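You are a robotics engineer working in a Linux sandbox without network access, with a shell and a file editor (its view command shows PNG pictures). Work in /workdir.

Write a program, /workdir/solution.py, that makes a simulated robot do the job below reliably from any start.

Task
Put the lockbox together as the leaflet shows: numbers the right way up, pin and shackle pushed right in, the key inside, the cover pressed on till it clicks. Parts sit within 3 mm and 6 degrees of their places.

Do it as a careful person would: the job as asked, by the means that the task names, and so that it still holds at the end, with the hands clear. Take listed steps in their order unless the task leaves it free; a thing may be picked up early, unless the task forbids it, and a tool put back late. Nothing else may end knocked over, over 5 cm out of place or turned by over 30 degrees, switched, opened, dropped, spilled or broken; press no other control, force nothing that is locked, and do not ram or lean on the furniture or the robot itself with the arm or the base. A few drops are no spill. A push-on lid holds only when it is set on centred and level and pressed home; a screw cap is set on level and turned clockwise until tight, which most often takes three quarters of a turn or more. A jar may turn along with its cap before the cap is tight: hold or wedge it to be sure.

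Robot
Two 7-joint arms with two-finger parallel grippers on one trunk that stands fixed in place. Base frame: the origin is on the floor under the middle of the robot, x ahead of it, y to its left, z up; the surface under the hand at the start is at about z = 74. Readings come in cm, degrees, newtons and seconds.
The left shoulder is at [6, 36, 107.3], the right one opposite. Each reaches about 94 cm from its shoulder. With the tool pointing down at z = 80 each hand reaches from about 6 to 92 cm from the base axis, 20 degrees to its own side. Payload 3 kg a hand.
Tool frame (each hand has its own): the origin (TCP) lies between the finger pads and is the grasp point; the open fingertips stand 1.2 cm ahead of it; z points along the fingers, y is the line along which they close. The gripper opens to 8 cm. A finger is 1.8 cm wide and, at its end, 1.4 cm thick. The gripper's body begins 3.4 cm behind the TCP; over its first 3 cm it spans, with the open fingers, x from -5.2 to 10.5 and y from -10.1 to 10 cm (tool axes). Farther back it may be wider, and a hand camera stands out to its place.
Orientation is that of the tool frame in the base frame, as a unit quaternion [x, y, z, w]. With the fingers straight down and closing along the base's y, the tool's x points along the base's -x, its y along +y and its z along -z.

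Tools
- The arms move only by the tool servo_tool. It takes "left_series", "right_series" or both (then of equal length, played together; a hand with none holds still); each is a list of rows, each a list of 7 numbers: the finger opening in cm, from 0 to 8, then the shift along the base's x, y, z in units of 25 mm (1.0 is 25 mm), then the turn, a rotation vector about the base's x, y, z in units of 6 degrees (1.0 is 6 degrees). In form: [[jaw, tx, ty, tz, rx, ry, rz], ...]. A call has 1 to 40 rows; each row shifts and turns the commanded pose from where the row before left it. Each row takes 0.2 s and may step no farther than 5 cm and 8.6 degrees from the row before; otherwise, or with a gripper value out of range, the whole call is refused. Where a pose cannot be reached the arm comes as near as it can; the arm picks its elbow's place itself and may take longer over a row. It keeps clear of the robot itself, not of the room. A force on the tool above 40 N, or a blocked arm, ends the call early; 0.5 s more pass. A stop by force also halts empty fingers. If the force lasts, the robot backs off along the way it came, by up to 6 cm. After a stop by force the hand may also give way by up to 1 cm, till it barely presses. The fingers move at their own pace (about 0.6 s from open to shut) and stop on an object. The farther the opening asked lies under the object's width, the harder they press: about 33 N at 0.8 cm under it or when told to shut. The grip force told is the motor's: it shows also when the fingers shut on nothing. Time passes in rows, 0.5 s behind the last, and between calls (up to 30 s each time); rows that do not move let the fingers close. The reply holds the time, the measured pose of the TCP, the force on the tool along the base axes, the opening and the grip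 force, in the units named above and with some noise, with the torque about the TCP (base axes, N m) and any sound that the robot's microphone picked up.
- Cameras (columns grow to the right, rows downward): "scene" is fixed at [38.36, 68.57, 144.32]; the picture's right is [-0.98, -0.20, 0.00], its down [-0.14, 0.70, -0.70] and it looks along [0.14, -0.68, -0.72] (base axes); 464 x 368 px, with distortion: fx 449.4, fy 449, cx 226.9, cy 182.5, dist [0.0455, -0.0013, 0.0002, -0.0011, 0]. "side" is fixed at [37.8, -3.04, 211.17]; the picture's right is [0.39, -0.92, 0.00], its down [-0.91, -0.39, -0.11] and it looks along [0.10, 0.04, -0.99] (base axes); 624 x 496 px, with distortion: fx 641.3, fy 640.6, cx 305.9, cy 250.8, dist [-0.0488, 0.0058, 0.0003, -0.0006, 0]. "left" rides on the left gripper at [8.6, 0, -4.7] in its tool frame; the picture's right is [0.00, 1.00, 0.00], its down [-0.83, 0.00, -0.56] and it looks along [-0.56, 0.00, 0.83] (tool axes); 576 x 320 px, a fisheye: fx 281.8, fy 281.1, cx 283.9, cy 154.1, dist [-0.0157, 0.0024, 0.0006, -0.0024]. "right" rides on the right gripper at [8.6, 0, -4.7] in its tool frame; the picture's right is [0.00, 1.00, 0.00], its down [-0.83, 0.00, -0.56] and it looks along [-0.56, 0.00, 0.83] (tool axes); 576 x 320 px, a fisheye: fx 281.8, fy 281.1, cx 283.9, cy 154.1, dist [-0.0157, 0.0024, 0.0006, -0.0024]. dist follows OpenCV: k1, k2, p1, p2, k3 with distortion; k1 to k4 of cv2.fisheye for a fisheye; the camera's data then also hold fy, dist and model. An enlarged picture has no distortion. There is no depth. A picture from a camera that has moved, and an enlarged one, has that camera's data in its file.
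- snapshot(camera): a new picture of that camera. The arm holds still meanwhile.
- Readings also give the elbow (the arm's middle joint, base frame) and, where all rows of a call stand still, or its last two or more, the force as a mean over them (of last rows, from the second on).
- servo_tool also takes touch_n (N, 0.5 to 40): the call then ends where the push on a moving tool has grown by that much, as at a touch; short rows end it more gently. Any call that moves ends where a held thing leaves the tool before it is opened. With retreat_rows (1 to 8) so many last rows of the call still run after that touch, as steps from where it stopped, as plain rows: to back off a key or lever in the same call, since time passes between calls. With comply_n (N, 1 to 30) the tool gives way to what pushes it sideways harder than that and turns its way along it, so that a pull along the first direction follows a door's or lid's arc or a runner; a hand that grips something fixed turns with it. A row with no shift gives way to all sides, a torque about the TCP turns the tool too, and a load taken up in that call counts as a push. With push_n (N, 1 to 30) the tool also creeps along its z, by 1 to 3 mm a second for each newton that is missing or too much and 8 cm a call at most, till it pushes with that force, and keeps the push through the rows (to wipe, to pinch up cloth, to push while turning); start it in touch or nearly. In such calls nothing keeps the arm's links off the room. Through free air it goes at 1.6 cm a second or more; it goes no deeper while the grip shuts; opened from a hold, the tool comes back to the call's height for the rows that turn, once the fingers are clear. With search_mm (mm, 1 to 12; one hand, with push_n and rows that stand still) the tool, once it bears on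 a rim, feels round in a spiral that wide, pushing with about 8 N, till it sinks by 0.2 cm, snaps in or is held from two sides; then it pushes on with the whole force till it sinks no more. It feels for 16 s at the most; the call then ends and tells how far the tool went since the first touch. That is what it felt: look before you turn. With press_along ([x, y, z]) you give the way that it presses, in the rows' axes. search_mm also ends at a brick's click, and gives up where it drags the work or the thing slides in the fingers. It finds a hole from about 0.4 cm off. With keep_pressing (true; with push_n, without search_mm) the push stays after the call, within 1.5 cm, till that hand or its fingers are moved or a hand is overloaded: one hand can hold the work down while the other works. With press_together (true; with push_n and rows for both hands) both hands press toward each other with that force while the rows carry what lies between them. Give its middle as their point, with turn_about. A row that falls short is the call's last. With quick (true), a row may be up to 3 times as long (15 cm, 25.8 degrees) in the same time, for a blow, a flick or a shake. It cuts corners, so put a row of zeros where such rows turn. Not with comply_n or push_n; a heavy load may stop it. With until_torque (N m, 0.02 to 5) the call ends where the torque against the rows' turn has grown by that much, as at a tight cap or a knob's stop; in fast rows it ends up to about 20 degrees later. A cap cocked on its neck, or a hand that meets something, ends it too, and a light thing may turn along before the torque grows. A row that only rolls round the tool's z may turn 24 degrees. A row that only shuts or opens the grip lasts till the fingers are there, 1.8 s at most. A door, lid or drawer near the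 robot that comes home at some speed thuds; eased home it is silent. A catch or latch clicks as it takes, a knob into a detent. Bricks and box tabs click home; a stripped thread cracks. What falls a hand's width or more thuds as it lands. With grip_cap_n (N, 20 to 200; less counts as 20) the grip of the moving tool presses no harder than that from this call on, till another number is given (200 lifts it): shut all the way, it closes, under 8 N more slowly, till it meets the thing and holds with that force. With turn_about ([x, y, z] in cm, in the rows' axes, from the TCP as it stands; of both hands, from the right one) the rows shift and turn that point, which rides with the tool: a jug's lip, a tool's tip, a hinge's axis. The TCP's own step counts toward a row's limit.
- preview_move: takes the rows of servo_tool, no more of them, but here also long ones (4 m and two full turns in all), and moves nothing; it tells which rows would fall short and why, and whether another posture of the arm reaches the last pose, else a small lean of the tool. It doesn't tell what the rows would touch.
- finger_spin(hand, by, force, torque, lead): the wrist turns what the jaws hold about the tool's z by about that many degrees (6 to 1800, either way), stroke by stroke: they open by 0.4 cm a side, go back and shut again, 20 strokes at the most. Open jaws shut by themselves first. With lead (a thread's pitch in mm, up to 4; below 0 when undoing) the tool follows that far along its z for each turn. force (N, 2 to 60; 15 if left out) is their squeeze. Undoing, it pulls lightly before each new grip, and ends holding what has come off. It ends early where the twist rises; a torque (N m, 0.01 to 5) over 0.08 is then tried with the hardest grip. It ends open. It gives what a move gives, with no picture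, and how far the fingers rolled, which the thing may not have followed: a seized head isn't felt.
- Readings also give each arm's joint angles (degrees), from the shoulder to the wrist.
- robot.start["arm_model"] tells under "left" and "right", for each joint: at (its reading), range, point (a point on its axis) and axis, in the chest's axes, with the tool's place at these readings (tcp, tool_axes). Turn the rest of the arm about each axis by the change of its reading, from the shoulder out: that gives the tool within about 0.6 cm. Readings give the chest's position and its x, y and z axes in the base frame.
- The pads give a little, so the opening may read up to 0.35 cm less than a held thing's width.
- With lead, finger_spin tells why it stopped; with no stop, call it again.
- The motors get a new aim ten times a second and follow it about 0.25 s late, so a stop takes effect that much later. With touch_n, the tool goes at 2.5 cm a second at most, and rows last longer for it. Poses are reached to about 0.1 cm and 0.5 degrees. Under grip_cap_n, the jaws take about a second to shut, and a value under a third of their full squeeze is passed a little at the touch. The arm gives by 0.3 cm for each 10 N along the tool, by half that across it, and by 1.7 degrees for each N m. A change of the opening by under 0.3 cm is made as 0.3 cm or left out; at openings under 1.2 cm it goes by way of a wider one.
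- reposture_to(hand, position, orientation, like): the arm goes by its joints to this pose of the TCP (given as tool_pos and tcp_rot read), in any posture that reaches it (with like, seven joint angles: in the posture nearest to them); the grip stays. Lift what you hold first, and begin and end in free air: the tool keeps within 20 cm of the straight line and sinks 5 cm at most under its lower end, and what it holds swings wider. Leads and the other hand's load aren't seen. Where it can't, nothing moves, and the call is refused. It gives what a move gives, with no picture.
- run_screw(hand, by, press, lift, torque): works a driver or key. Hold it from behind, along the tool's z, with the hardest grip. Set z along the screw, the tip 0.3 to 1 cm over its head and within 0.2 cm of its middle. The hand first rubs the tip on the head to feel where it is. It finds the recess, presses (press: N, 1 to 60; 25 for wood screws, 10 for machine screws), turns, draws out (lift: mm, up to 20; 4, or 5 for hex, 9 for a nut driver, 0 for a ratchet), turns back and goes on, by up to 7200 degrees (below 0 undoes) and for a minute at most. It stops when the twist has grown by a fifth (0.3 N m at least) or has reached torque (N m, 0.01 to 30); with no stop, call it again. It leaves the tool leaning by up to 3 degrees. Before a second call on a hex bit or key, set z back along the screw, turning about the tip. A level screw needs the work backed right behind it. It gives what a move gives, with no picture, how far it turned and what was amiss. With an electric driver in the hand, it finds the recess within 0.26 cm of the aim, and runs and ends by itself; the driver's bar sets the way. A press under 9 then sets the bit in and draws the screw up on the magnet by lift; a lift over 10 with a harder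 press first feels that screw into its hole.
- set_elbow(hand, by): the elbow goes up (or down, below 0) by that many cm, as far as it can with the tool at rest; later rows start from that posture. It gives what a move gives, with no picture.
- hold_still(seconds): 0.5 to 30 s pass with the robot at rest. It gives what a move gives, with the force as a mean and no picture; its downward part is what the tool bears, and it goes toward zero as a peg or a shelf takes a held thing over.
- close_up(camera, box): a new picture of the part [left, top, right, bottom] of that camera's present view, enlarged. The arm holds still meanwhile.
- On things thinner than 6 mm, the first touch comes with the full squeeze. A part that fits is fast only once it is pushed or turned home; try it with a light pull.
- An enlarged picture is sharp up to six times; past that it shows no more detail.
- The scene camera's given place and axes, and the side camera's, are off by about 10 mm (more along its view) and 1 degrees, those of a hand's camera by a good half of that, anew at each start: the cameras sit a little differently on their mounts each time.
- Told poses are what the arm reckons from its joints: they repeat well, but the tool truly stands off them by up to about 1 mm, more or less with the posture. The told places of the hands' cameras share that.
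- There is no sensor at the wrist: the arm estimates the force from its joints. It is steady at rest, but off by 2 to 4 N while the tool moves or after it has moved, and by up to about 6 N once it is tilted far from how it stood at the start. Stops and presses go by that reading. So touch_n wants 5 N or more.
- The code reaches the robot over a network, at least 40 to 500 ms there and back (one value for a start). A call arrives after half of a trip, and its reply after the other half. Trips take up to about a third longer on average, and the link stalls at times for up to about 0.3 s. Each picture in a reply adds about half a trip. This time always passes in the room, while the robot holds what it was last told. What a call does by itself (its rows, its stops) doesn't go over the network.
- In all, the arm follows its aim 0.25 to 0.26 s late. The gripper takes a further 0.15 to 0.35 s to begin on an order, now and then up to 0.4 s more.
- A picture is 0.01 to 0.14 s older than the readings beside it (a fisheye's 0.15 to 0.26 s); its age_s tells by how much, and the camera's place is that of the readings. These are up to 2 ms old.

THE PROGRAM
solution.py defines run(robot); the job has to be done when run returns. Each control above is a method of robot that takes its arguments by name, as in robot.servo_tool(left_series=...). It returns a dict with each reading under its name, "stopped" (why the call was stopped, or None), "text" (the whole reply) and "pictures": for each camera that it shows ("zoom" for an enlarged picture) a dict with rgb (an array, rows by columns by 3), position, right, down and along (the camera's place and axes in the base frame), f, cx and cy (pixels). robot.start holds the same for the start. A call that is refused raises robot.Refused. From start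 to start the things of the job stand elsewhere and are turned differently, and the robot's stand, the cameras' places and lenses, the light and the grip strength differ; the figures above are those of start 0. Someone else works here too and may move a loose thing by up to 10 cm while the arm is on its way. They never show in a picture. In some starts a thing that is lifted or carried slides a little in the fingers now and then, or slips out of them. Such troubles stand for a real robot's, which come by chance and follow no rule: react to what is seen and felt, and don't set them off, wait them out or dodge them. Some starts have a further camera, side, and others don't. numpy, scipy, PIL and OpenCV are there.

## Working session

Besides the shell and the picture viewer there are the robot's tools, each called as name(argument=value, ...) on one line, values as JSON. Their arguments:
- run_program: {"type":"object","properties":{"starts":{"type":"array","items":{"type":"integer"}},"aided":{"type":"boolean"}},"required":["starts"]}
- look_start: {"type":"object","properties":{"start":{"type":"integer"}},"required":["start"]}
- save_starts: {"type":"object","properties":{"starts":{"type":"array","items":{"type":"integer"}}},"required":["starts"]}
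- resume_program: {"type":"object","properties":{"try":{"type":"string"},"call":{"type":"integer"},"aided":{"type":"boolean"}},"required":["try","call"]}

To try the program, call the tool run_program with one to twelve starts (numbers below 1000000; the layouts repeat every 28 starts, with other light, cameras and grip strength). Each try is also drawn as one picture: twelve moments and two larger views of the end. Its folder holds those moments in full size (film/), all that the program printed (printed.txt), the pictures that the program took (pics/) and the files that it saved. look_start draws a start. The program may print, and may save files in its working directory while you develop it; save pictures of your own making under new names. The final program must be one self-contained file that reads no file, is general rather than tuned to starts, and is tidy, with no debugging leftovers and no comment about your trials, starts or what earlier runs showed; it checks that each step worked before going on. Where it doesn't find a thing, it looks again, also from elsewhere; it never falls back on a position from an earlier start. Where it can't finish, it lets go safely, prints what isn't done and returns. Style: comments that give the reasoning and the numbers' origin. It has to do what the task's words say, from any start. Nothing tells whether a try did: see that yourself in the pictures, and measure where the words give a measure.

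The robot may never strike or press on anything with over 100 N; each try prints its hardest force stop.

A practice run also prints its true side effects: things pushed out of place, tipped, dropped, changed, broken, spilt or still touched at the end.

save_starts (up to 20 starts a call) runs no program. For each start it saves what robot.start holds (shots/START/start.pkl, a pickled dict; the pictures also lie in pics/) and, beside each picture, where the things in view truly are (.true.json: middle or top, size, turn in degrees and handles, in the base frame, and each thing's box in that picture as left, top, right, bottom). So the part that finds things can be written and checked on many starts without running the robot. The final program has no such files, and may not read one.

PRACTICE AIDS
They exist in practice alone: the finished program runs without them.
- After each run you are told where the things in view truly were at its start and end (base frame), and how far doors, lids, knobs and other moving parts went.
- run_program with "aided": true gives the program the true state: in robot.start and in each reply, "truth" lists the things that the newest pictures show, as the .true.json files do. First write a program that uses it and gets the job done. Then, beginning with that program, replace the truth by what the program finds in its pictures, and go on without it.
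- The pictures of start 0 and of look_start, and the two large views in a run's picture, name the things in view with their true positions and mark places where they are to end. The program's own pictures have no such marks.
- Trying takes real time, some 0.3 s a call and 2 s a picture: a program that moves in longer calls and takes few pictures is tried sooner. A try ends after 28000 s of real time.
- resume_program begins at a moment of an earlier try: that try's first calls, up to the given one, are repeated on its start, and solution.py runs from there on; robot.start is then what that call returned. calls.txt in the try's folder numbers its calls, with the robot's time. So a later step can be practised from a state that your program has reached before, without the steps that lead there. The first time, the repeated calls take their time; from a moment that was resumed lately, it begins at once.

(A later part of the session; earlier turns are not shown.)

```bash
cd /workdir; cat dbg.py; cat brief.sh show.sh mont.py; ls runs/074_start253 | head -20; ./show.sh 074_start253 655 690
```

```text
# ===== development hooks =====
import pickle as _pk, time as _tm, traceback as _tb
np.set_printoptions(suppress=True,precision=2,linewidth=220)
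MOST_MOVES=30;DROPS=[]
_TRUTH={};_LOG=[];_J=[];_ST={'n':0,'job':None,'pic':0}
class _Robot:
    def __init__(s,r): s._r=r;s.start=r.start;s.Refused=r.Refused
    def __getattr__(s,k):
        f=getattr(s._r,k)
        def g(**kw):
            job=_ST['job'];key=[q for q in kw if q.endswith('_series')]
            if k=='servo_tool' and job and job.move and _ST.get('rows') is not None:
                rows=kw[key[0]];n=_ST['rows']
                if n<len(rows):
                    _ST['rows']=None
                    if n: f(**{**kw,key[0]:rows[:n]});_ST['n']+=1
                    _ST['n']+=1;r=dict(f(**{key[0]:[[min(8,job.move.grip.width+1)]+[0]*6]*2}));r['stopped']='injected: the held thing left the tool'
                    _p('   stop INJECTED at',r[key[0][:-7]+'_tool_pos']);return r
                _ST['rows']-=len(rows)
            _ST['n']+=1;r=f(**kw)
            if k=='close_up': _ST['pic']+=1
            for t in r.get('truth') or (): _TRUTH[t['name']]=t
            if k=='servo_tool':
                h=[l for l in r['text'].split('\n') if l.startswith('heard')]
                if r['stopped'] or h: _p('   stop',(r['stopped'] or '')[:260 if '40 N' in (r['stopped'] or '') else 90],h)
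            if k=='servo_tool' and 'short' in r['text']: _p('   short',r['text'][:160].replace('\n',' '))
            if 'clock' in r: _ST['t']=r['clock']
            if k=='servo_tool':
                h='left' if 'left_series' in kw else 'right';_J.append((_ST['n'],h,r[h+'_tool_pos'],r[h+'_joint angles']))
            if k=='preview_move' and 'fall short' in r['text']: _p('   preview',r['text'][:200].replace('\n',' '))
            return r
        return g
def _p(*a):
  with open('dbg.txt','a') as f: print('[%d] %.0fs'%(_ST['n'],_ST.get('t',0)),*a,file=f)
_print=print
def print(*a,file=None):
    if file is None: _p('!!',*a);_print(*[str(x)[:70] if 'Traceback' not in str(x) else str(x)[-600:] for x in a])
    else: _print(*a,file=file)
def _note(name,view,items,screens=()):
    im=view.rgb[:,:,::-1].copy()
    for k,(m,T) in enumerate(items):
        for q in trace(m,T,view,screens).pixels:
            if abs(q).max()<5000: cv2.circle(im,tuple(np.round(q*16).astype(int)),10,[(0,0,255),(0,255,0),(255,255,0)][k%3],-1,cv2.LINE_AA,4)
    cv2.putText(im,'%d %s'%(_ST['n'],name),(4,16),0,.55,(0,255,255),1)
    cv2.imwrite('n%03d_%s.jpg'%(_ST['n'],name.split()[0]),im,[1,80])
_look_in=Arm.look_in
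def _li(s,box):
    v=_look_in(s,box);v.no=_ST['pic'];v.corr=(s.T,s.mount);return v
Arm.look_in=_li
def _rec(kind,view,**kw): _LOG.append(dict(kind=kind,no=view.no,call=_ST['n'],corr=view.corr,**kw))
_measure,_mc,_mh,_ms,_mf=measure,measure_tilted,measure_held,measure_slide,measure_fallen
def measure(part,T,view,radius,angle,screens=(),spread=FLAT):
    f=_measure(part,T,view,radius,angle,screens,spread);_p('  measure',part.name,'%.2f'%f.score,as_six(inverse(T)@f.T)[[0,1,2,5]])
    _note('%s %.2f'%(part.name,f.score),view,[(part.edges,f.T)],screens);_rec('measure',view,part=part.name,T=T,out=f.T,score=f.score,screens=screens);return f
def measure_tilted(part,T,views,screens=()):
    f=_mc(part,T,views,screens)
    if len(views)==1:
        _p('  measure cover %.2f'%f.score,as_six(inverse(T)@f.T));_note('cover %.2f'%f.score,views[0],[(COVER.edges,f.T)],screens);_rec('cover',views[0],T=T,out=f.T,score=f.score,screens=screens)
    return f
def measure_fallen(part,T,views,screens):
    f=_mf(part,T,views,screens);_p('  FALLEN',part.name,'%.2f'%f.score,len(views),f.T[:3,3],np.degrees(np.arcsin(f.T[2,:2])).round(),'off',(f.T-T)[:3,3])
    _note('fallen %.2f'%f.score,views[-1],[(part.edges,f.T)],screens)
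    _LOG.append(dict(kind='fallen',call=_ST['n'],views=[(v.no,v.corr) for v in views],part=part.name,T=T,out=f.T,score=f.score,screens=screens));return f
def measure_held(part,T,view,screens):
    f=_mh(part,T,view,screens);_p('  held',part.name,'%.2f'%f.score,as_six(inverse(view.tool)@f.T@inverse(T)@view.tool))
    _note('held %.2f'%f.score,view,[(part.edges,f.T)],screens);_rec('held',view,part=part.name,T=T,out=f.T,score=f.score,screens=screens);return f
def measure_slide(T,view,way,distances,screens):
    part=CASE;f=_ms(T,view,way,distances,screens);_p('  slide %.2f'%f.score,'%.2f'%((f.T-T)[:3,3]@way))
    _note('slide %.2f'%f.score,view,[(part.edges,f.T)],screens);_rec('slide',view,T=T,out=f.T,score=f.score,screens=screens,way=way);return f
def _wrap(cls,name,after=None,before=None):
    f=getattr(cls,name)
    def g(s,*a,**k):
        if before: before(s,*a,**k)
        r=f(s,*a,**k)
        if after: after(s,r,*a,**k)
        return r
    setattr(cls,name,g)
def _desc(m):
    return 'none' if not m else '%s at %s %d, %s arm, cost %.1f (grip %d lean %d) %s'%(m.thing.part.name,m.thing.T[:2,3].round(1),yaw_of(m.thing.T),m.arm.name,m.cost,m.grip.cost,np.linalg.norm(lean_and_yaw(m.thing.T@m.grip.G)[0]),'' if m.place is None else '-> %s %d'%(m.place[:2,3],yaw_of(m.place)))
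_wrap(Planner,'next_move',lambda s,r:_p('PLAN',s.steps[0].name,':',_desc(r)))
_fit=fit
def fit(*a,**k):
    r=_fit(*a,**k);_ST['fit']=r.score;return r
_wrap(Arm,'calibrate',lambda s,r:_p('cal',s.name,'%.2f'%_ST.get('fit',0),as_six(inverse(s.told_mount)@s.mount)))
_wrap(Job,'feel_table',lambda s,r,a:_p('table %.3f'%s.table,a.force))
def _map(job,*a):
    sc=job.scene;_p('SURVEY',*['%s(%.1f %.1f %d)'%(t.part.name,*t.T[:2,3],yaw_of(t.T)) for t in sc.things if t.rest])
    h=sc.heights();im=np.zeros(MAP_SHAPE+(3,),np.uint8);im[sc.bare]=(200,200,200);k=h>job.table
    im[k]=cv2.applyColorMap(np.uint8(np.clip((h-74)*30,0,255)),cv2.COLORMAP_JET)[k];cv2.imwrite('map%03d.png'%_ST['n'],np.ascontiguousarray(im[::-1,::-1]))
    _LOG.append(dict(kind='survey',call=_ST['n'],views=[(o.view.no,o.view.corr) for o in sc.overviews],table=job.table,done=[STEPS.index(s) for s in job.done],things=[(t.part.name,t.T) for t in sc.things]))
_wrap(Job,'survey',_map)
_wrap(Job,'take',lambda s,r,m:_p('  taken, width',m.arm.width))
_wrap(Job,'lower',lambda s,r,arm,goal,*a:_p('  lowered',(arm.T-goal)[:3,3],arm.force,'rows left',_ST.get('rows')))
_wrap(Job,'slide_home',lambda s,r,arm,step:_p('  slide_home',r,as_six(inverse(step.at(s.scene.case.T))@arm.T@inverse(s.G)),arm.force))
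_du=digits_upright
def digits_upright(view,W):
    r=_du(view,W);abs(r)>.15 and _p('  digits %.2f'%r);return r
_fic=find_in_case
def find_in_case(step,C,views,screens):
    r=_fic(step,C,views,screens);_rec('review',views[-1],step=STEPS.index(step),C=C,out=r,screens=screens,camera=views[-1].camera)
    _p('  review',step.name,r[1],'' if r[0] is None else as_six(inverse(step.at(C))@r[0]))
    _note('review',views[-1],[(step.part.edges,step.at(C) if r[0] is None else r[0])],screens)
    return r
_wrap(Job,'review',lambda s,r,*a:_p('REVIEW done:',len(s.done)))
_wrap(Arm,'unwind',lambda s,r:_p('  unwound',s.name,s.joints))
_wrap(Job,'press_on',lambda s,r,arm,home:_p('  press_on',r,(arm.T-home)[:3,3],arm.force))
_wrap(Job,'__init__',lambda s,r,*a:_ST.update(job=s))
_wrap(Job,'take',None,lambda s,m:_arm_drop(m))
def _arm_drop(m):
    _ST['rows']=None
    for k,(name,rows) in enumerate(DROPS):
        if name==m.thing.part.name: _ST['rows']=rows;del DROPS[k];break
_run=run
def run(robot):
    t=_tm.time()
    try: _run(_Robot(robot))
    except Exception: print(_tb.format_exc())
    _pk.dump(_LOG,open('log.pkl','wb'));_pk.dump(_J,open('joints.pkl','wb'));_p('real %.0fs pics %d'%(_tm.time()-t,_ST['pic']))
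#!/bin/bash
X="measure \|held .* \[\|digits\|taken\|slide [01]\|REVIEW\|unwound\|review.*True\|review.*False\|lowered\|force on the tool changed\| cal \|slide_home True\|press_on True" W=${W:-175} ./show.sh "$@" | uniq -f2
#!/bin/bash
# show.sh run [from to]
awk -F'[][]' -v a=${2:-0} -v b=${3:-99999} '$2>=a && $2<=b' runs/$1/dbg.txt | grep -v "${X:-measure \|lowered\|digits\|taken\|force on the tool changed\|slide [01]\|REVIEW}" | sed 's/; the commanded pose.*//; s/; another posture.*/ (other posture)/; s/(1 is at the shoulder)//; s/hand would fall short: row[^(]*//' | cut -c1-${W:-150}
import sys,cv2,numpy as np
def mont(files,out,n=3,size=None):
    ims=[cv2.imread(f) if isinstance(f,str) else f for f in files]
    if size: ims=[cv2.resize(i,None,fx=size/i.shape[1],fy=size/i.shape[1],interpolation=cv2.INTER_AREA if size<i.shape[1] else cv2.INTER_CUBIC) for i in ims]
    H=max(i.shape[0] for i in ims);W=max(i.shape[1] for i in ims)
    n=min(n,len(ims))
    M=np.zeros((H*((len(ims)+n-1)//n),W*n,3),np.uint8)
    for k,i in enumerate(ims): M[k//n*H:k//n*H+i.shape[0],k%n*W:k%n*W+i.shape[1]]=i
    cv2.imwrite(out,M)
if __name__=='__main__':
    mont(sys.argv[4:],sys.argv[1],int(sys.argv[2]),int(sys.argv[3]))
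calls.txt
dbg.txt
film
film.png
joints.pkl
log.pkl
map071.png
map230.png
map461.png
map574.png
map654.png
map729.png
n080_case.jpg
n083_case.jpg
n100_wheel.jpg
n105_wheel.jpg
n108_wheel.jpg
n119_held.jpg
n120_case.jpg
n131_case.jpg
[666] 894s !! the key isn't where it was seen; looking again
```

```bash
cd /workdir; X=zzz ./show.sh 074_start253 650 745; ls runs/074_start253 | grep "n6[5-9]\|n7[0-4]"; X=zzz ./show.sh 072_start246 560 660 | head -40;  ls runs/072_start246 | grep "n5[6-9]\|n6[0-5]"
```

```text
[650] 872s   digits 0.17
[650] 872s   digits 0.81
[650] 872s   review wheel 1 True 
[651] 872s   digits 0.60
[651] 872s   digits 0.91
[651] 872s   digits -0.19
[651] 872s   review wheel 2 True 
[652] 872s   digits 1.28
[652] 872s   digits 1.21
[652] 872s   digits -0.17
[652] 872s   review wheel 3 True 
[653] 872s   review pin True [-0.05  0.    0.15  0.    2.78 -0.  ]
[654] 872s   review shackle True [-0.   -0.05  0.    0.23 -0.    0.  ]
[654] 872s REVIEW done: 5
[654] 872s SURVEY case(44.2 -0.2 99) cover(40.0 27.9 22) key(55.1 24.0 -17)
[654] 872s PLAN key : key at [55.1 24. ] -17, left arm, cost 0.1 (grip 0 lean 0) 
[663] 890s   measure key 0.74 [ 0.04  0.05  0.   -0.12]
[665] 894s   lowered [ 0.03 -0.   -0.01] [1.1 2.1 1.4] rows left None
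[666] 894s   measure key 0.00 [-0.33  0.05  0.    0.  ]
[666] 894s !! the key isn't where it was seen; looking again
[724] 961s   measure case 0.99 [-0.08 -0.04  0.07 -0.16]
[725] 961s   digits 0.16
[725] 961s   digits 0.85
[725] 961s   review wheel 1 True 
[726] 961s   digits 0.59
[726] 961s   digits 0.90
[726] 961s   digits -0.20
[726] 961s   review wheel 2 True 
[727] 961s   digits 1.23
[727] 961s   digits 0.90
[727] 961s   digits -0.17
[727] 961s   review wheel 3 True 
[728] 961s   review pin True [-0.05 -0.    0.15 -0.    2.77  0.  ]
[729] 961s   review shackle True [ 0.    0.05 -0.04 -1.73  0.   -0.  ]
[729] 961s REVIEW done: 5
[729] 961s SURVEY case(44.3 -0.2 99) cover(40.0 28.0 22) key(56.2 30.4 -14)
[729] 961s PLAN key : key at [56.2 30.4] -14, left arm, cost 0.2 (grip 0 lean 0) 
[738] 981s   measure key 0.74 [ 0.17 -0.01  0.    0.39]
[740] 984s   lowered [-0.01  0.04  0.01] [0.5 0.1 2.3] rows left None
[741] 984s   measure key 0.74 [-0.07  0.03  0.   -1.  ]
[745] 989s   lowered [-0.02  0.08 -0.03] [0.  0.  2.1] rows left None
n650_review.jpg
n651_review.jpg
n652_review.jpg
n653_review.jpg
n654_review.jpg
n663_key.jpg
n666_key.jpg
n724_case.jpg
n725_review.jpg
n726_review.jpg
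n727_review.jpg
n728_review.jpg
n729_review.jpg
n738_key.jpg
n741_key.jpg
[560] 734s   measure key 0.02 [  0.08   0.11  -0.   -11.99]
[560] 734s   review key False 
[565] 740s   measure case 0.97 [ 0.03 -0.03 -0.   -0.07]
[566] 740s   measure key 0.03 [ -0.04  -0.81  -0.   -12.16]
[566] 740s   review key False 
[566] 740s REVIEW done: 5
[566] 740s SURVEY case(41.4 1.9 -44) cover(62.0 37.2 -8) key(62.0 10.0 -44)
[566] 740s PLAN key : key at [62. 10.] -44, left arm, cost 0.3 (grip 0 lean 0) 
[575] 757s   measure key 0.75 [ 0.04 -0.06 -0.    1.29]
[577] 760s   lowered [-0.02 -0.02  0.08] [ 1.1 -1.2 -1.1] rows left None
[578] 760s   measure key 0.00 [-0.42  0.02  0.    2.1 ]
[578] 760s !! the key isn't where it was seen; looking again
[643] 830s   measure case 0.99 [-0.12  0.06  0.06 -0.04]
[644] 830s   measure key 0.08 [-0.48  0.17  0.    7.55]
[644] 830s   review key False 
[645] 830s   digits 0.41
[645] 830s   digits 0.71
[645] 830s   digits -0.24
[645] 830s   review wheel 1 True 
[646] 830s   digits 0.74
[646] 830s   digits 0.76
[646] 830s   digits -0.21
[646] 830s   review wheel 2 True 
[647] 830s   digits 0.92
[647] 830s   digits 0.90
[647] 830s   digits -0.22
[647] 830s   review wheel 3 True 
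[648] 830s   review pin True [-0.05  0.    0.15 -0.    2.78 -0.  ]
[649] 830s   review shackle True [-0.   -0.05  0.    0.23 -0.   -0.  ]
[652] 832s   measure case 0.99 [-0.12  0.05 -0.02  0.09]
[653] 832s   measure key 0.00 [  0.   0.   0. -12.]
[653] 832s   review key False 
[658] 838s   measure case 0.97 [-0.01 -0.03 -0.02  0.04]
[659] 838s   measure key 0.02 [ -0.03  -0.75   0.   -12.17]
[659] 838s   review key False 
[659] 838s REVIEW done: 5
[659] 838s SURVEY case(41.5 1.8 -44) cover(62.0 37.2 -8) key(62.2 18.4 -44)
[659] 838s PLAN key : key at [62.2 18.4] -44, left arm, cost 0.2 (grip 0 lean 0) 
n560_key.jpg
n560_review.jpg
n565_case.jpg
n566_key.jpg
n566_review.jpg
n575_key.jpg
n578_key.jpg
n643_case.jpg
n644_key.jpg
n644_review.jpg
n645_review.jpg
n646_review.jpg
n647_review.jpg
n648_review.jpg
n649_review.jpg
n652_case.jpg
n653_key.jpg
n653_review.jpg
n658_case.jpg
n659_key.jpg
n659_review.jpg
```

```bash
cd /workdir; grep -n "in the way" runs/074_start257/dbg.txt; n=$(grep "in the way" runs/074_start257/dbg.txt | head -1 | sed 's/^\[\([0-9]*\)\].*/\1/'); X=zzz W=260 ./show.sh 074_start257 $((n-25)) $((n+10)); grep -h "in the way of" runs/0[67]*/dbg.txt | sort | uniq -c; grep -h "!!" runs/07[1-4]*/dbg.txt runs/06[78]*/dbg.txt | sed 's/^[^!]*!! //' | sort | uniq -c | sort -rn
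```

```text
14:[99] 148s !! something is in the way of the case; looking again
[74] 85s    stop stopped in row 35 (right hand): the force on the tool changed by as much as was asked; the []
[77] 96s table 73.940 [ 0.4 -2.1 -1.3]
[77] 96s SURVEY case(63.1 16.8 179) cover(76.6 26.4 -85) key(76.2 11.8 49) pin(52.3 -30.6 -77) shackle(88.4 -23.3 -74) wheel(61.5 -28.2 35) wheel(62.0 4.9 0) wheel(77.9 -9.2 78)
[77] 96s PLAN wheel 1 : case at [63.1 16.8] 179, left arm, cost 1.2 (grip 0 lean 0) -> [44.  0.] -165
[85] 128s   measure case 0.99 [-0.09 -0.05 -0.02  0.05]
[87] 131s   lowered [ 0.02 -0.02  0.01] [ 1.1 -3.8  1.7] rows left None
[88] 131s   measure case 1.00 [-0.02  0.02 -0.    0.07]
[92] 137s   lowered [-0.08 -0.01 -0.02] [ 0.  -1.7  1.2] rows left None
[96] 142s   taken, width 7.81
[99] 146s    stop stopped in row 6 (left hand): the force on the tool changed by as much as was asked; the c []
[99] 148s   lowered [-0.01  0.06  3.79] [ 1.5 -2.3 -5.4] rows left None
[99] 148s !! something is in the way of the case; looking again
[103] 158s   lowered [0.   0.01 0.06] [ 1.6 -1.5 -6.2] rows left None
      1 [95] 150s !! something is in the way of the case; looking again
      1 [99] 148s !! something is in the way of the case; looking again
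     35 the lockbox is together
     22 the left hand finds no way; looking again
     20 the right hand has lost what it held; looking again
      9 the left hand has lost what it held; looking again
      4 the shackle isn't where it was seen; looking again
      4 the shackle has slid far in the fingers; looking again
      3 the key isn't where it was seen; looking again
      2 the wheel has slid far in the fingers; looking again
      2 the fingers were stopped on their way to the wheel; looking again
      2 something is in the way of the case; looking again
      1 the case isn't where it was seen; looking again
      1 not done: pin, shackle, key, cover
```

```bash
cd /workdir; cat src/10_geom.py src/20_view.py
```

```text
"""Puts the lockbox together in the leaflet's order: three number wheels, pin, shackle, key, cover.

The hands' cameras are calibrated on their own finger pads, and the table's height is felt. Wide pictures
then give a map of the table, and a planner picks one move at a time: an arm and a grip that get a part
into the case, or else a move that makes this possible. Each part is measured from close by before it is
taken, and again in the fingers, by fitting its edges to an enlarged picture. It is lowered or pushed in by
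feel, and a step counts only once the part is seen in its place. Whatever goes wrong, the hand puts down
what it holds and the table is mapped anew.
"""

import contextlib
import functools
import itertools
import math
from collections import Counter, namedtuple
from dataclasses import dataclass, field, replace

import cv2
import numpy as np
from scipy import ndimage
from scipy.spatial.transform import Rotation

# ---------------------------------------------------------------------------
# Poses: 4 x 4 matrices, cm and degrees
# ---------------------------------------------------------------------------

X, Y, Z = np.eye(3)


def unit(v):
    v = np.asarray(v, float)
    return v / np.maximum(np.linalg.norm(v, axis=-1, keepdims=True), 1e-12)


def pose(place=(0, 0, 0), axes=np.eye(3)):
    T = np.eye(4)
    T[:3, :3], T[:3, 3] = axes, place
    return T


def shift(x, y, z):
    return pose((x, y, z))


def turn(axis, degrees=1.0):
    return pose(axes=Rotation.from_rotvec(np.asarray(axis, float) * degrees, degrees=True).as_matrix())


def inverse(T):
    return pose(-T[:3, :3].T @ T[:3, 3], T[:3, :3].T)


def carry(T, points):
    return np.asarray(points, float) @ T[:3, :3].T + T[:3, 3]


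def rotation_vector(T):
    return Rotation.from_matrix(T[:3, :3]).as_rotvec(degrees=True)


def as_pose(six):
    """Pose from a shift (cm) and a rotation vector (degrees)."""
    return pose(six[:3]) @ turn(six[3:])


def as_six(T):
    return np.r_[T[:3, 3], rotation_vector(T)]


def yaw_of(T):
    return math.degrees(math.atan2(T[1, 0], T[0, 0]))


def gap(A, B):
    """Distance and angle between two poses."""
    return np.linalg.norm(A[:3, 3] - B[:3, 3]), np.linalg.norm(rotation_vector(inverse(A) @ B))


def between(A, B, share):
    """The pose that lies this share of the straight way from A to B."""
    return pose(A[:3, 3] + share * (B[:3, 3] - A[:3, 3]),
                (turn(rotation_vector(B @ inverse(A)), share) @ A)[:3, :3])


def raised(T, by):
    return shift(0, 0, by) @ T


# ---------------------------------------------------------------------------
# Pictures, and fitting a part's edges to them
# ---------------------------------------------------------------------------

class View:
    """An enlarged (hence undistorted) picture, the pose of the tool, and that of the camera on the tool."""

    def __init__(self, picture, tool, mount):
        self.rgb = picture["rgb"]
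        self.f, self.centre = picture["f"], np.array([picture["cx"], picture["cy"]])
        self.tool, self.camera = tool, tool @ mount
        self.channels = {}

    @property
    def eye(self):
        return self.camera[:3, 3]

    def project(self, points):
        seen = carry(inverse(self.camera), points)
        return seen[..., :2] / np.maximum(seen[..., 2:], 1e-3) * self.f + self.centre

    def rays(self, pixels):
        flat = (np.asarray(pixels, float) - self.centre) / self.f
        return unit(np.concatenate([flat, np.ones_like(flat[..., :1])], -1) @ self.camera[:3, :3].T)

    def on_level(self, pixels, z):
        rays = self.rays(pixels)
        return self.eye + rays * ((z - self.eye[2]) / rays[..., 2:])

    def channel(self, name):
        """A picture in which the part is dark. Logarithms make a step independent of the light."""
        if name not in self.channels:
            logs = np.log(cv2.GaussianBlur(self.rgb.astype(np.float32), (0, 0), 0.9) + 20)
            self.channels[name] = logs @ np.float32(CHANNELS[name])
        return self.channels[name]

    def slopes(self, name, sigma):
        """A channel's slopes, downward and across, after a blur of about sigma pixels."""
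        sigma = 1.2 ** round(math.log(max(sigma, 1.0), 1.2))
        if (name, sigma) not in self.channels:
            self.channels[name, sigma] = np.gradient(cv2.GaussianBlur(self.channel(name), (0, 0), sigma) * sigma)
        return self.channels[name, sigma]

    def holds(self, pixels):
        u, v = pixels[..., 0], pixels[..., 1]
        return (u >= 0) & (v >= 0) & (u <= self.rgb.shape[1] - 1) & (v <= self.rgb.shape[0] - 1)

    def sample(self, image, pixels):
        return ndimage.map_coordinates(image, [pixels[..., 1], pixels[..., 0]], order=1, cval=np.nan)


# Weights of log red, green and blue.
CHANNELS = {"grey": (1 / 3, 1 / 3, 1 / 3), "slate": (1.3, 0.0, -0.3), "brass": (-0.4, -0.6, 1.0),
            "steel": (1.0, 0.0, -1.0), "warm": (-1.0, 0.0, 1.0), "red": (-1.0, 1.0, 0.0)}

# Samples of a part's edges: points, their tangents, and vectors toward the darker side
# (zero where either side may be the darker one).
Edges = namedtuple("Edges", "points along inward")


def join(*edges):
    return Edges(*(np.concatenate(column) for column in zip(*edges)))


def select(edges, keep):
    return Edges(*(column[keep] for column in edges))


def either_way(edges):
    return edges._replace(inward=0 * edges.inward)


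def line(a, b, inward, spacing=0.25):
    a, b = np.array(a, float), np.array(b, float)
    length = np.linalg.norm(b - a)
    # The ends are left out: the picture is blurred round a corner.
    margin = min(0.12 / length, 0.2)
    shares = np.linspace(margin, 1 - margin, max(3, int(length / spacing)))[:, None]
    ones = np.ones_like(shares)
    return Edges(a + shares * (b - a), ones * (b - a) / length, ones * np.asarray(inward, float))


def opening(x0, x1, y0, y1, z, dark=1.0):
    """The rim of a rectangular opening in a level face."""
    return join(line((x0, y0, z), (x1, y0, z), Y * dark), line((x0, y1, z), (x1, y1, z), -Y * dark),
                line((x0, y0, z), (x0, y1, z), X * dark), line((x1, y0, z), (x1, y1, z), -X * dark))


def box_outline(low, high, eye):
    """The edges of a dark box at which a face that the eye sees meets one that it doesn't."""
    corners = np.array([low, high], float)
    seen = np.array([eye < corners[0], eye > corners[1]])
    found = []
    for k in range(3):
        i, j = (k + 1) % 3, (k + 2) % 3
        for side_i, side_j in np.ndindex(2, 2):
            if seen[side_i, i] != seen[side_j, j]:
                ends = corners.copy()
                ends[:, i], ends[:, j] = corners[side_i, i], corners[side_j, j]
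                found.append(line(*ends, corners.mean(0) - ends.mean(0)))
    return join(*found)


def rod_outline(axis, along, radius, eye, dark=1.0):
    """Both outlines of a round rod, given points on its axis and its direction there."""
    along = np.broadcast_to(along, axis.shape)
    sight = eye - axis
    sight -= along * (sight * along).sum(1, keepdims=True)
    lean = radius / np.linalg.norm(sight, axis=1, keepdims=True)
    sides = [unit(sight) * lean + sign * np.cross(along, unit(sight)) * np.sqrt(1 - lean ** 2)
             for sign in (1, -1)]
    return join(*(Edges(axis + radius * side, along, -side * dark) for side in sides))


def ring(x, radius, count=48):
    """A circle round the x axis; inward points to its middle."""
    angle = np.linspace(0, 2 * np.pi, count, endpoint=False)[:, None]
    out = np.cos(angle) * Y + np.sin(angle) * Z
    return Edges(x * X + radius * out, np.cross(X, out), -out)


def placed(T, edges):
    return Edges(carry(T, edges.points), edges.along @ T[:3, :3].T, edges.inward @ T[:3, :3].T)


def facing(edges, eye):
    """How squarely the eye looks at the outer side of each edge, from -1 to 1."""
    return -(unit(eye - edges.points) * edges.inward).sum(1)


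def behind_box(points, eye, low, high):
    """Which points a box hides from the eye."""
    way = eye - points
    way = np.where(abs(way) < 1e-9, 1e-9, way)
    a, b = (np.asarray(low) - points) / way, (np.asarray(high) - points) / way
    enter, leave = np.minimum(a, b).max(-1), np.maximum(a, b).min(-1)
    return (enter < leave) & (leave > 0) & (enter < 1)


Trace = namedtuple("Trace", "points pixels normals signed")


def trace(model, T, view, screens):
    """Where a model's visible edges lie in a view; screens are posed boxes that hide things."""
    edges = model(carry(inverse(T), view.eye))
    points = carry(T, edges.points)
    shown = np.ones(len(points), bool)
    for S, low, high in screens:
        shown &= ~behind_box(carry(inverse(S), points), carry(inverse(S), view.eye), low, high)
    edges, points = select(edges, shown), points[shown]
    pixels = view.project(points)
    normals = unit(view.project(carry(T, edges.points + 0.01 * edges.along)) - pixels)[:, ::-1] * (1, -1)
    darker = (normals * (view.project(carry(T, edges.points + 0.01 * edges.inward)) - pixels)).sum(1)
    return Trace(points, pixels, normals * np.where(darker > 0, -1, 1)[:, None], edges.inward.any(1))


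def find_edges(view, channel, traced, reach):
    """For each traced point: how many pixels along its normal the best edge lies, and its slope."""
    steps = np.arange(-reach - 2, reach + 3)
    tangents = traced.normals[:, ::-1] * (1, -1)
    grid = (traced.pixels[:, None, None] + traced.normals[:, None, None] * steps[:, None, None]
            + tangents[:, None, None] * np.array([-3, -1.5, 0, 1.5, 3])[:, None])
    profile = view.sample(view.channel(channel), grid).mean(2)
    slope = (profile[:, 2:] - profile[:, :-2]) / 2
    inside = np.isfinite(slope).all(1)
    slope = np.nan_to_num(np.where(traced.signed[:, None], slope, abs(slope)))
    a, b, c = slope[:, :-2], slope[:, 1:-1], slope[:, 2:]
    # The root keeps a strong edge farther off from outbidding a clear one close by.
    merit = np.sqrt(np.maximum(b, 0)) * ((b >= a) & (b >= c)) * (1 - 0.6 * (steps[2:-2] / reach) ** 2)
    rows, best = np.arange(len(merit)), merit.argmax(1)
    a, b, c = a[rows, best], b[rows, best], c[rows, best]
    offset = steps[2:-2][best] + np.clip(0.5 * (a - c) / np.minimum(a - 2 * b + c, -1e-9), -0.5, 0.5)
    return offset, np.where(merit[rows, best] > 0, b, 0), inside


FAINTEST_EDGE = 0.012  # slope of the log picture per pixel; the grain stays under half of this

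Fit = namedtuple("Fit", "T score")


def best_fit(fits):
    return max(fits, key=lambda found: found.score)


def fit(models, T, views, spread, channel="grey", reach=0.3, screens=(), prior=None):
    """Moves a part's pose T till its edges lie on those of the views.

    models gives the part's edges for an eye (one for all views, or one each). spread tells how far
    the part may be from the prior, along and about its own axes. reach (cm) is how far off an edge
    is looked for at first. The score is the share of the edges in view that were found in place.
    """
    models = models if isinstance(models, list) else [models] * len(views)
    prior = T if prior is None else prior
    stiffness = np.diag(1 / np.asarray(spread, float) ** 2)
    for share in (1, 1, 0.7, 0.5, 0.3, 0.15, 0, 0):
        rows, misses, trusts, widths, count, near = [], [], [], [], 0, 1.5
        for model, view in zip(models, views):
            traced = trace(model, T, view, screens)
            seen = carry(inverse(view.camera), traced.points)
            if not len(seen):
                continue
            scale = view.f / max(np.median(seen[:, 2]), 1)
            near = max(near, 0.035 * scale)  # the shapes are known to about a third of a millimetre
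            pixels = int(np.clip(share * reach * scale, max(3, 0.035 * scale + 1), 60))
            offset, slope, inside = find_edges(view, channel, traced, pixels)
            # How an edge's pixel moves along its normal when its point moves, in the part's axes.
            pull = np.c_[traced.normals, -(traced.normals * seen[:, :2]).sum(1) / seen[:, 2]]
            pull = (pull * view.f / seen[:, 2:]) @ (inverse(T) @ view.camera)[:3, :3].T
            lever = np.cross(carry(inverse(T), traced.points), pull) * math.radians(1)
            good = inside & (slope > FAINTEST_EDGE)
            count += inside.sum()
            rows.append(np.c_[pull, lever][good])
            misses.append(offset[good])
            trusts.append(np.minimum(slope[good] / (3 * FAINTEST_EDGE), 1))
            widths.append(np.full(good.sum(), pixels / 3))
        if count < 12:
            return Fit(T, 0.0)
        rows, misses, trusts, widths = (np.concatenate(v) for v in (rows, misses, trusts, widths))
        step, away = np.zeros(6), as_six(inverse(prior) @ T)
        for _ in range(6):
            weights = trusts / (1 + ((misses - rows @ step) / widths) ** 2) ** 2 / (2 * widths) ** 2
            information = rows.T @ (rows * weights[:, None]) + stiffness
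            step = np.linalg.solve(information, rows.T @ (misses * weights) - stiffness @ away)
        T = T @ as_pose(step)
        score = (abs(misses - rows @ step) < near).sum() / count
    return Fit(T, score)


def merits(models, T, views, moves, channel="grey", blur=0.15, screens=()):
    """For each pose T @ move: how well the part's edges meet the blurred edges of the views (-1 to 1)."""
    models = models if isinstance(models, list) else [models] * len(views)
    merit = np.zeros(len(moves))
    for model, view in zip(models, views):
        traced = trace(model, T, view, screens)
        keep = slice(None, None, 1 + len(traced.points) // 120)
        own = carry(inverse(T), traced.points[keep])
        own = np.float32(np.c_[own, np.ones(len(own))].T)
        down, across = view.slopes(channel, blur * view.f / np.linalg.norm(view.eye - T[:3, 3]))
        normals, (height, width) = np.float32(traced.normals[keep]), down.shape
        lens = np.c_[np.diag([view.f, view.f, 1])[:, :2], (*view.centre, 1), np.zeros(3)]
        projections = np.float32(lens @ inverse(view.camera) @ T @ moves)
        for first in range(0, len(moves), 1000):
            u, v, depth = projections[first:first + 1000].transpose(1, 0, 2) @ own
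            u, v = (np.rint(w / np.maximum(depth, 0.1)).astype(np.int32) for w in (u, v))
            inside = (u >= 0) & (v >= 0) & (u < width) & (v < height)
            index = (v * width + u) * inside
            slope = across.take(index) * normals[:, 0] + down.take(index) * normals[:, 1]
            slope = np.where(traced.signed[keep], slope, abs(slope))
            # Saturating the slope counts edges rather than their contrast.
            merit[first:first + 1000] += (np.tanh(slope / 0.12) * inside).sum(1) / max(own.shape[1], 1)
    return merit / len(views)


def search(models, T, views, moves, channel="grey", blur=0.15, screens=()):
    merit = merits(models, T, views, moves, channel, blur, screens)
    return Fit(T @ moves[merit.argmax()], merit.max())


def grid(*ranges):
    """All poses with each of the six numbers taken from its range, given as (half width, step)."""
    axes = [np.arange(-round(r[0] / r[1]), round(r[0] / r[1]) + 1) * r[1] if r else [0] for r in ranges]
    six = np.stack(np.meshgrid(*axes, indexing="ij"), -1).reshape(-1, 6).astype(float)
    moves = np.tile(np.eye(4), (len(six), 1, 1))
    moves[:, :3, :3] = Rotation.from_rotvec(six[:, 3:], degrees=True).as_matrix()
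    moves[:, :3, 3] = six[:, :3]
    return moves
```

```bash
cd /workdir; cat drops.py; cat ed.py; cat stress4.py | head -60
```

```text
import sys,glob,re,pickle
for f in sorted(glob.glob('runs/0*/dbg.txt')):
    run=f.split('/')[1]
    if run[:3]<sys.argv[1].zfill(3): continue
    L=open(f).read().split('\n');plan=take=None;held=0
    try: J={j[0]:j[2] for j in pickle.load(open(f'runs/{run}/joints.pkl','rb'))}
    except Exception: J={}
    for k,l in enumerate(L):
        if 'PLAN' in l: plan=l
        if 'taken, width' in l: held=0
        if '  lowered' in l: take=l
        if '  held ' in l: held+=1
        if ('left the tool' in l or 'INJECTED' in l) and ' stop ' in l:
            t=lambda s:int(s.split()[1][:-1]);n=int(l.split(']')[0][1:]);plan=plan or ' : stress';part=plan.split(' : ')[1].split()[0]
            nxt=[x for x in L[k:] if 'SURVEY' in x][:1];c=re.findall(r'case\(.*?\)',nxt[0]) if nxt else ''
            print(run,n,part,'reloc' if '->' in plan else 'inst','after %ds'%(t(l)-t(take)),'checks',held,'at',J.get(n),'->',*(re.findall(part+r'\(.*?\)',nxt[0]) if nxt else []),*c*(part!='case'))
def sub(f,a,b):
    f=f if '/' in f or f.endswith('.py') else __import__('glob').glob('/workdir/src/%s*.py'%f)[0]
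    s=open(f).read();assert s.count(a)==1,(f,s.count(a),a);open(f,'w').write(s.replace(a,b))
def span(f,a,b,new):
    f=f if '/' in f or f.endswith('.py') else __import__('glob').glob('/workdir/src/%s*.py'%f)[0]
    s=open(f).read();assert s.count(a)==1,(f,s.count(a),a);i=s.index(a);j=len(s) if b is None else s.index(b,i);open(f,'w').write(s[:i]+new+s[j:])

Arm.comfortable=lambda self,T: -107 < self.wind(T) < 197 and 24 < self.stretch(T) < 70.5
```

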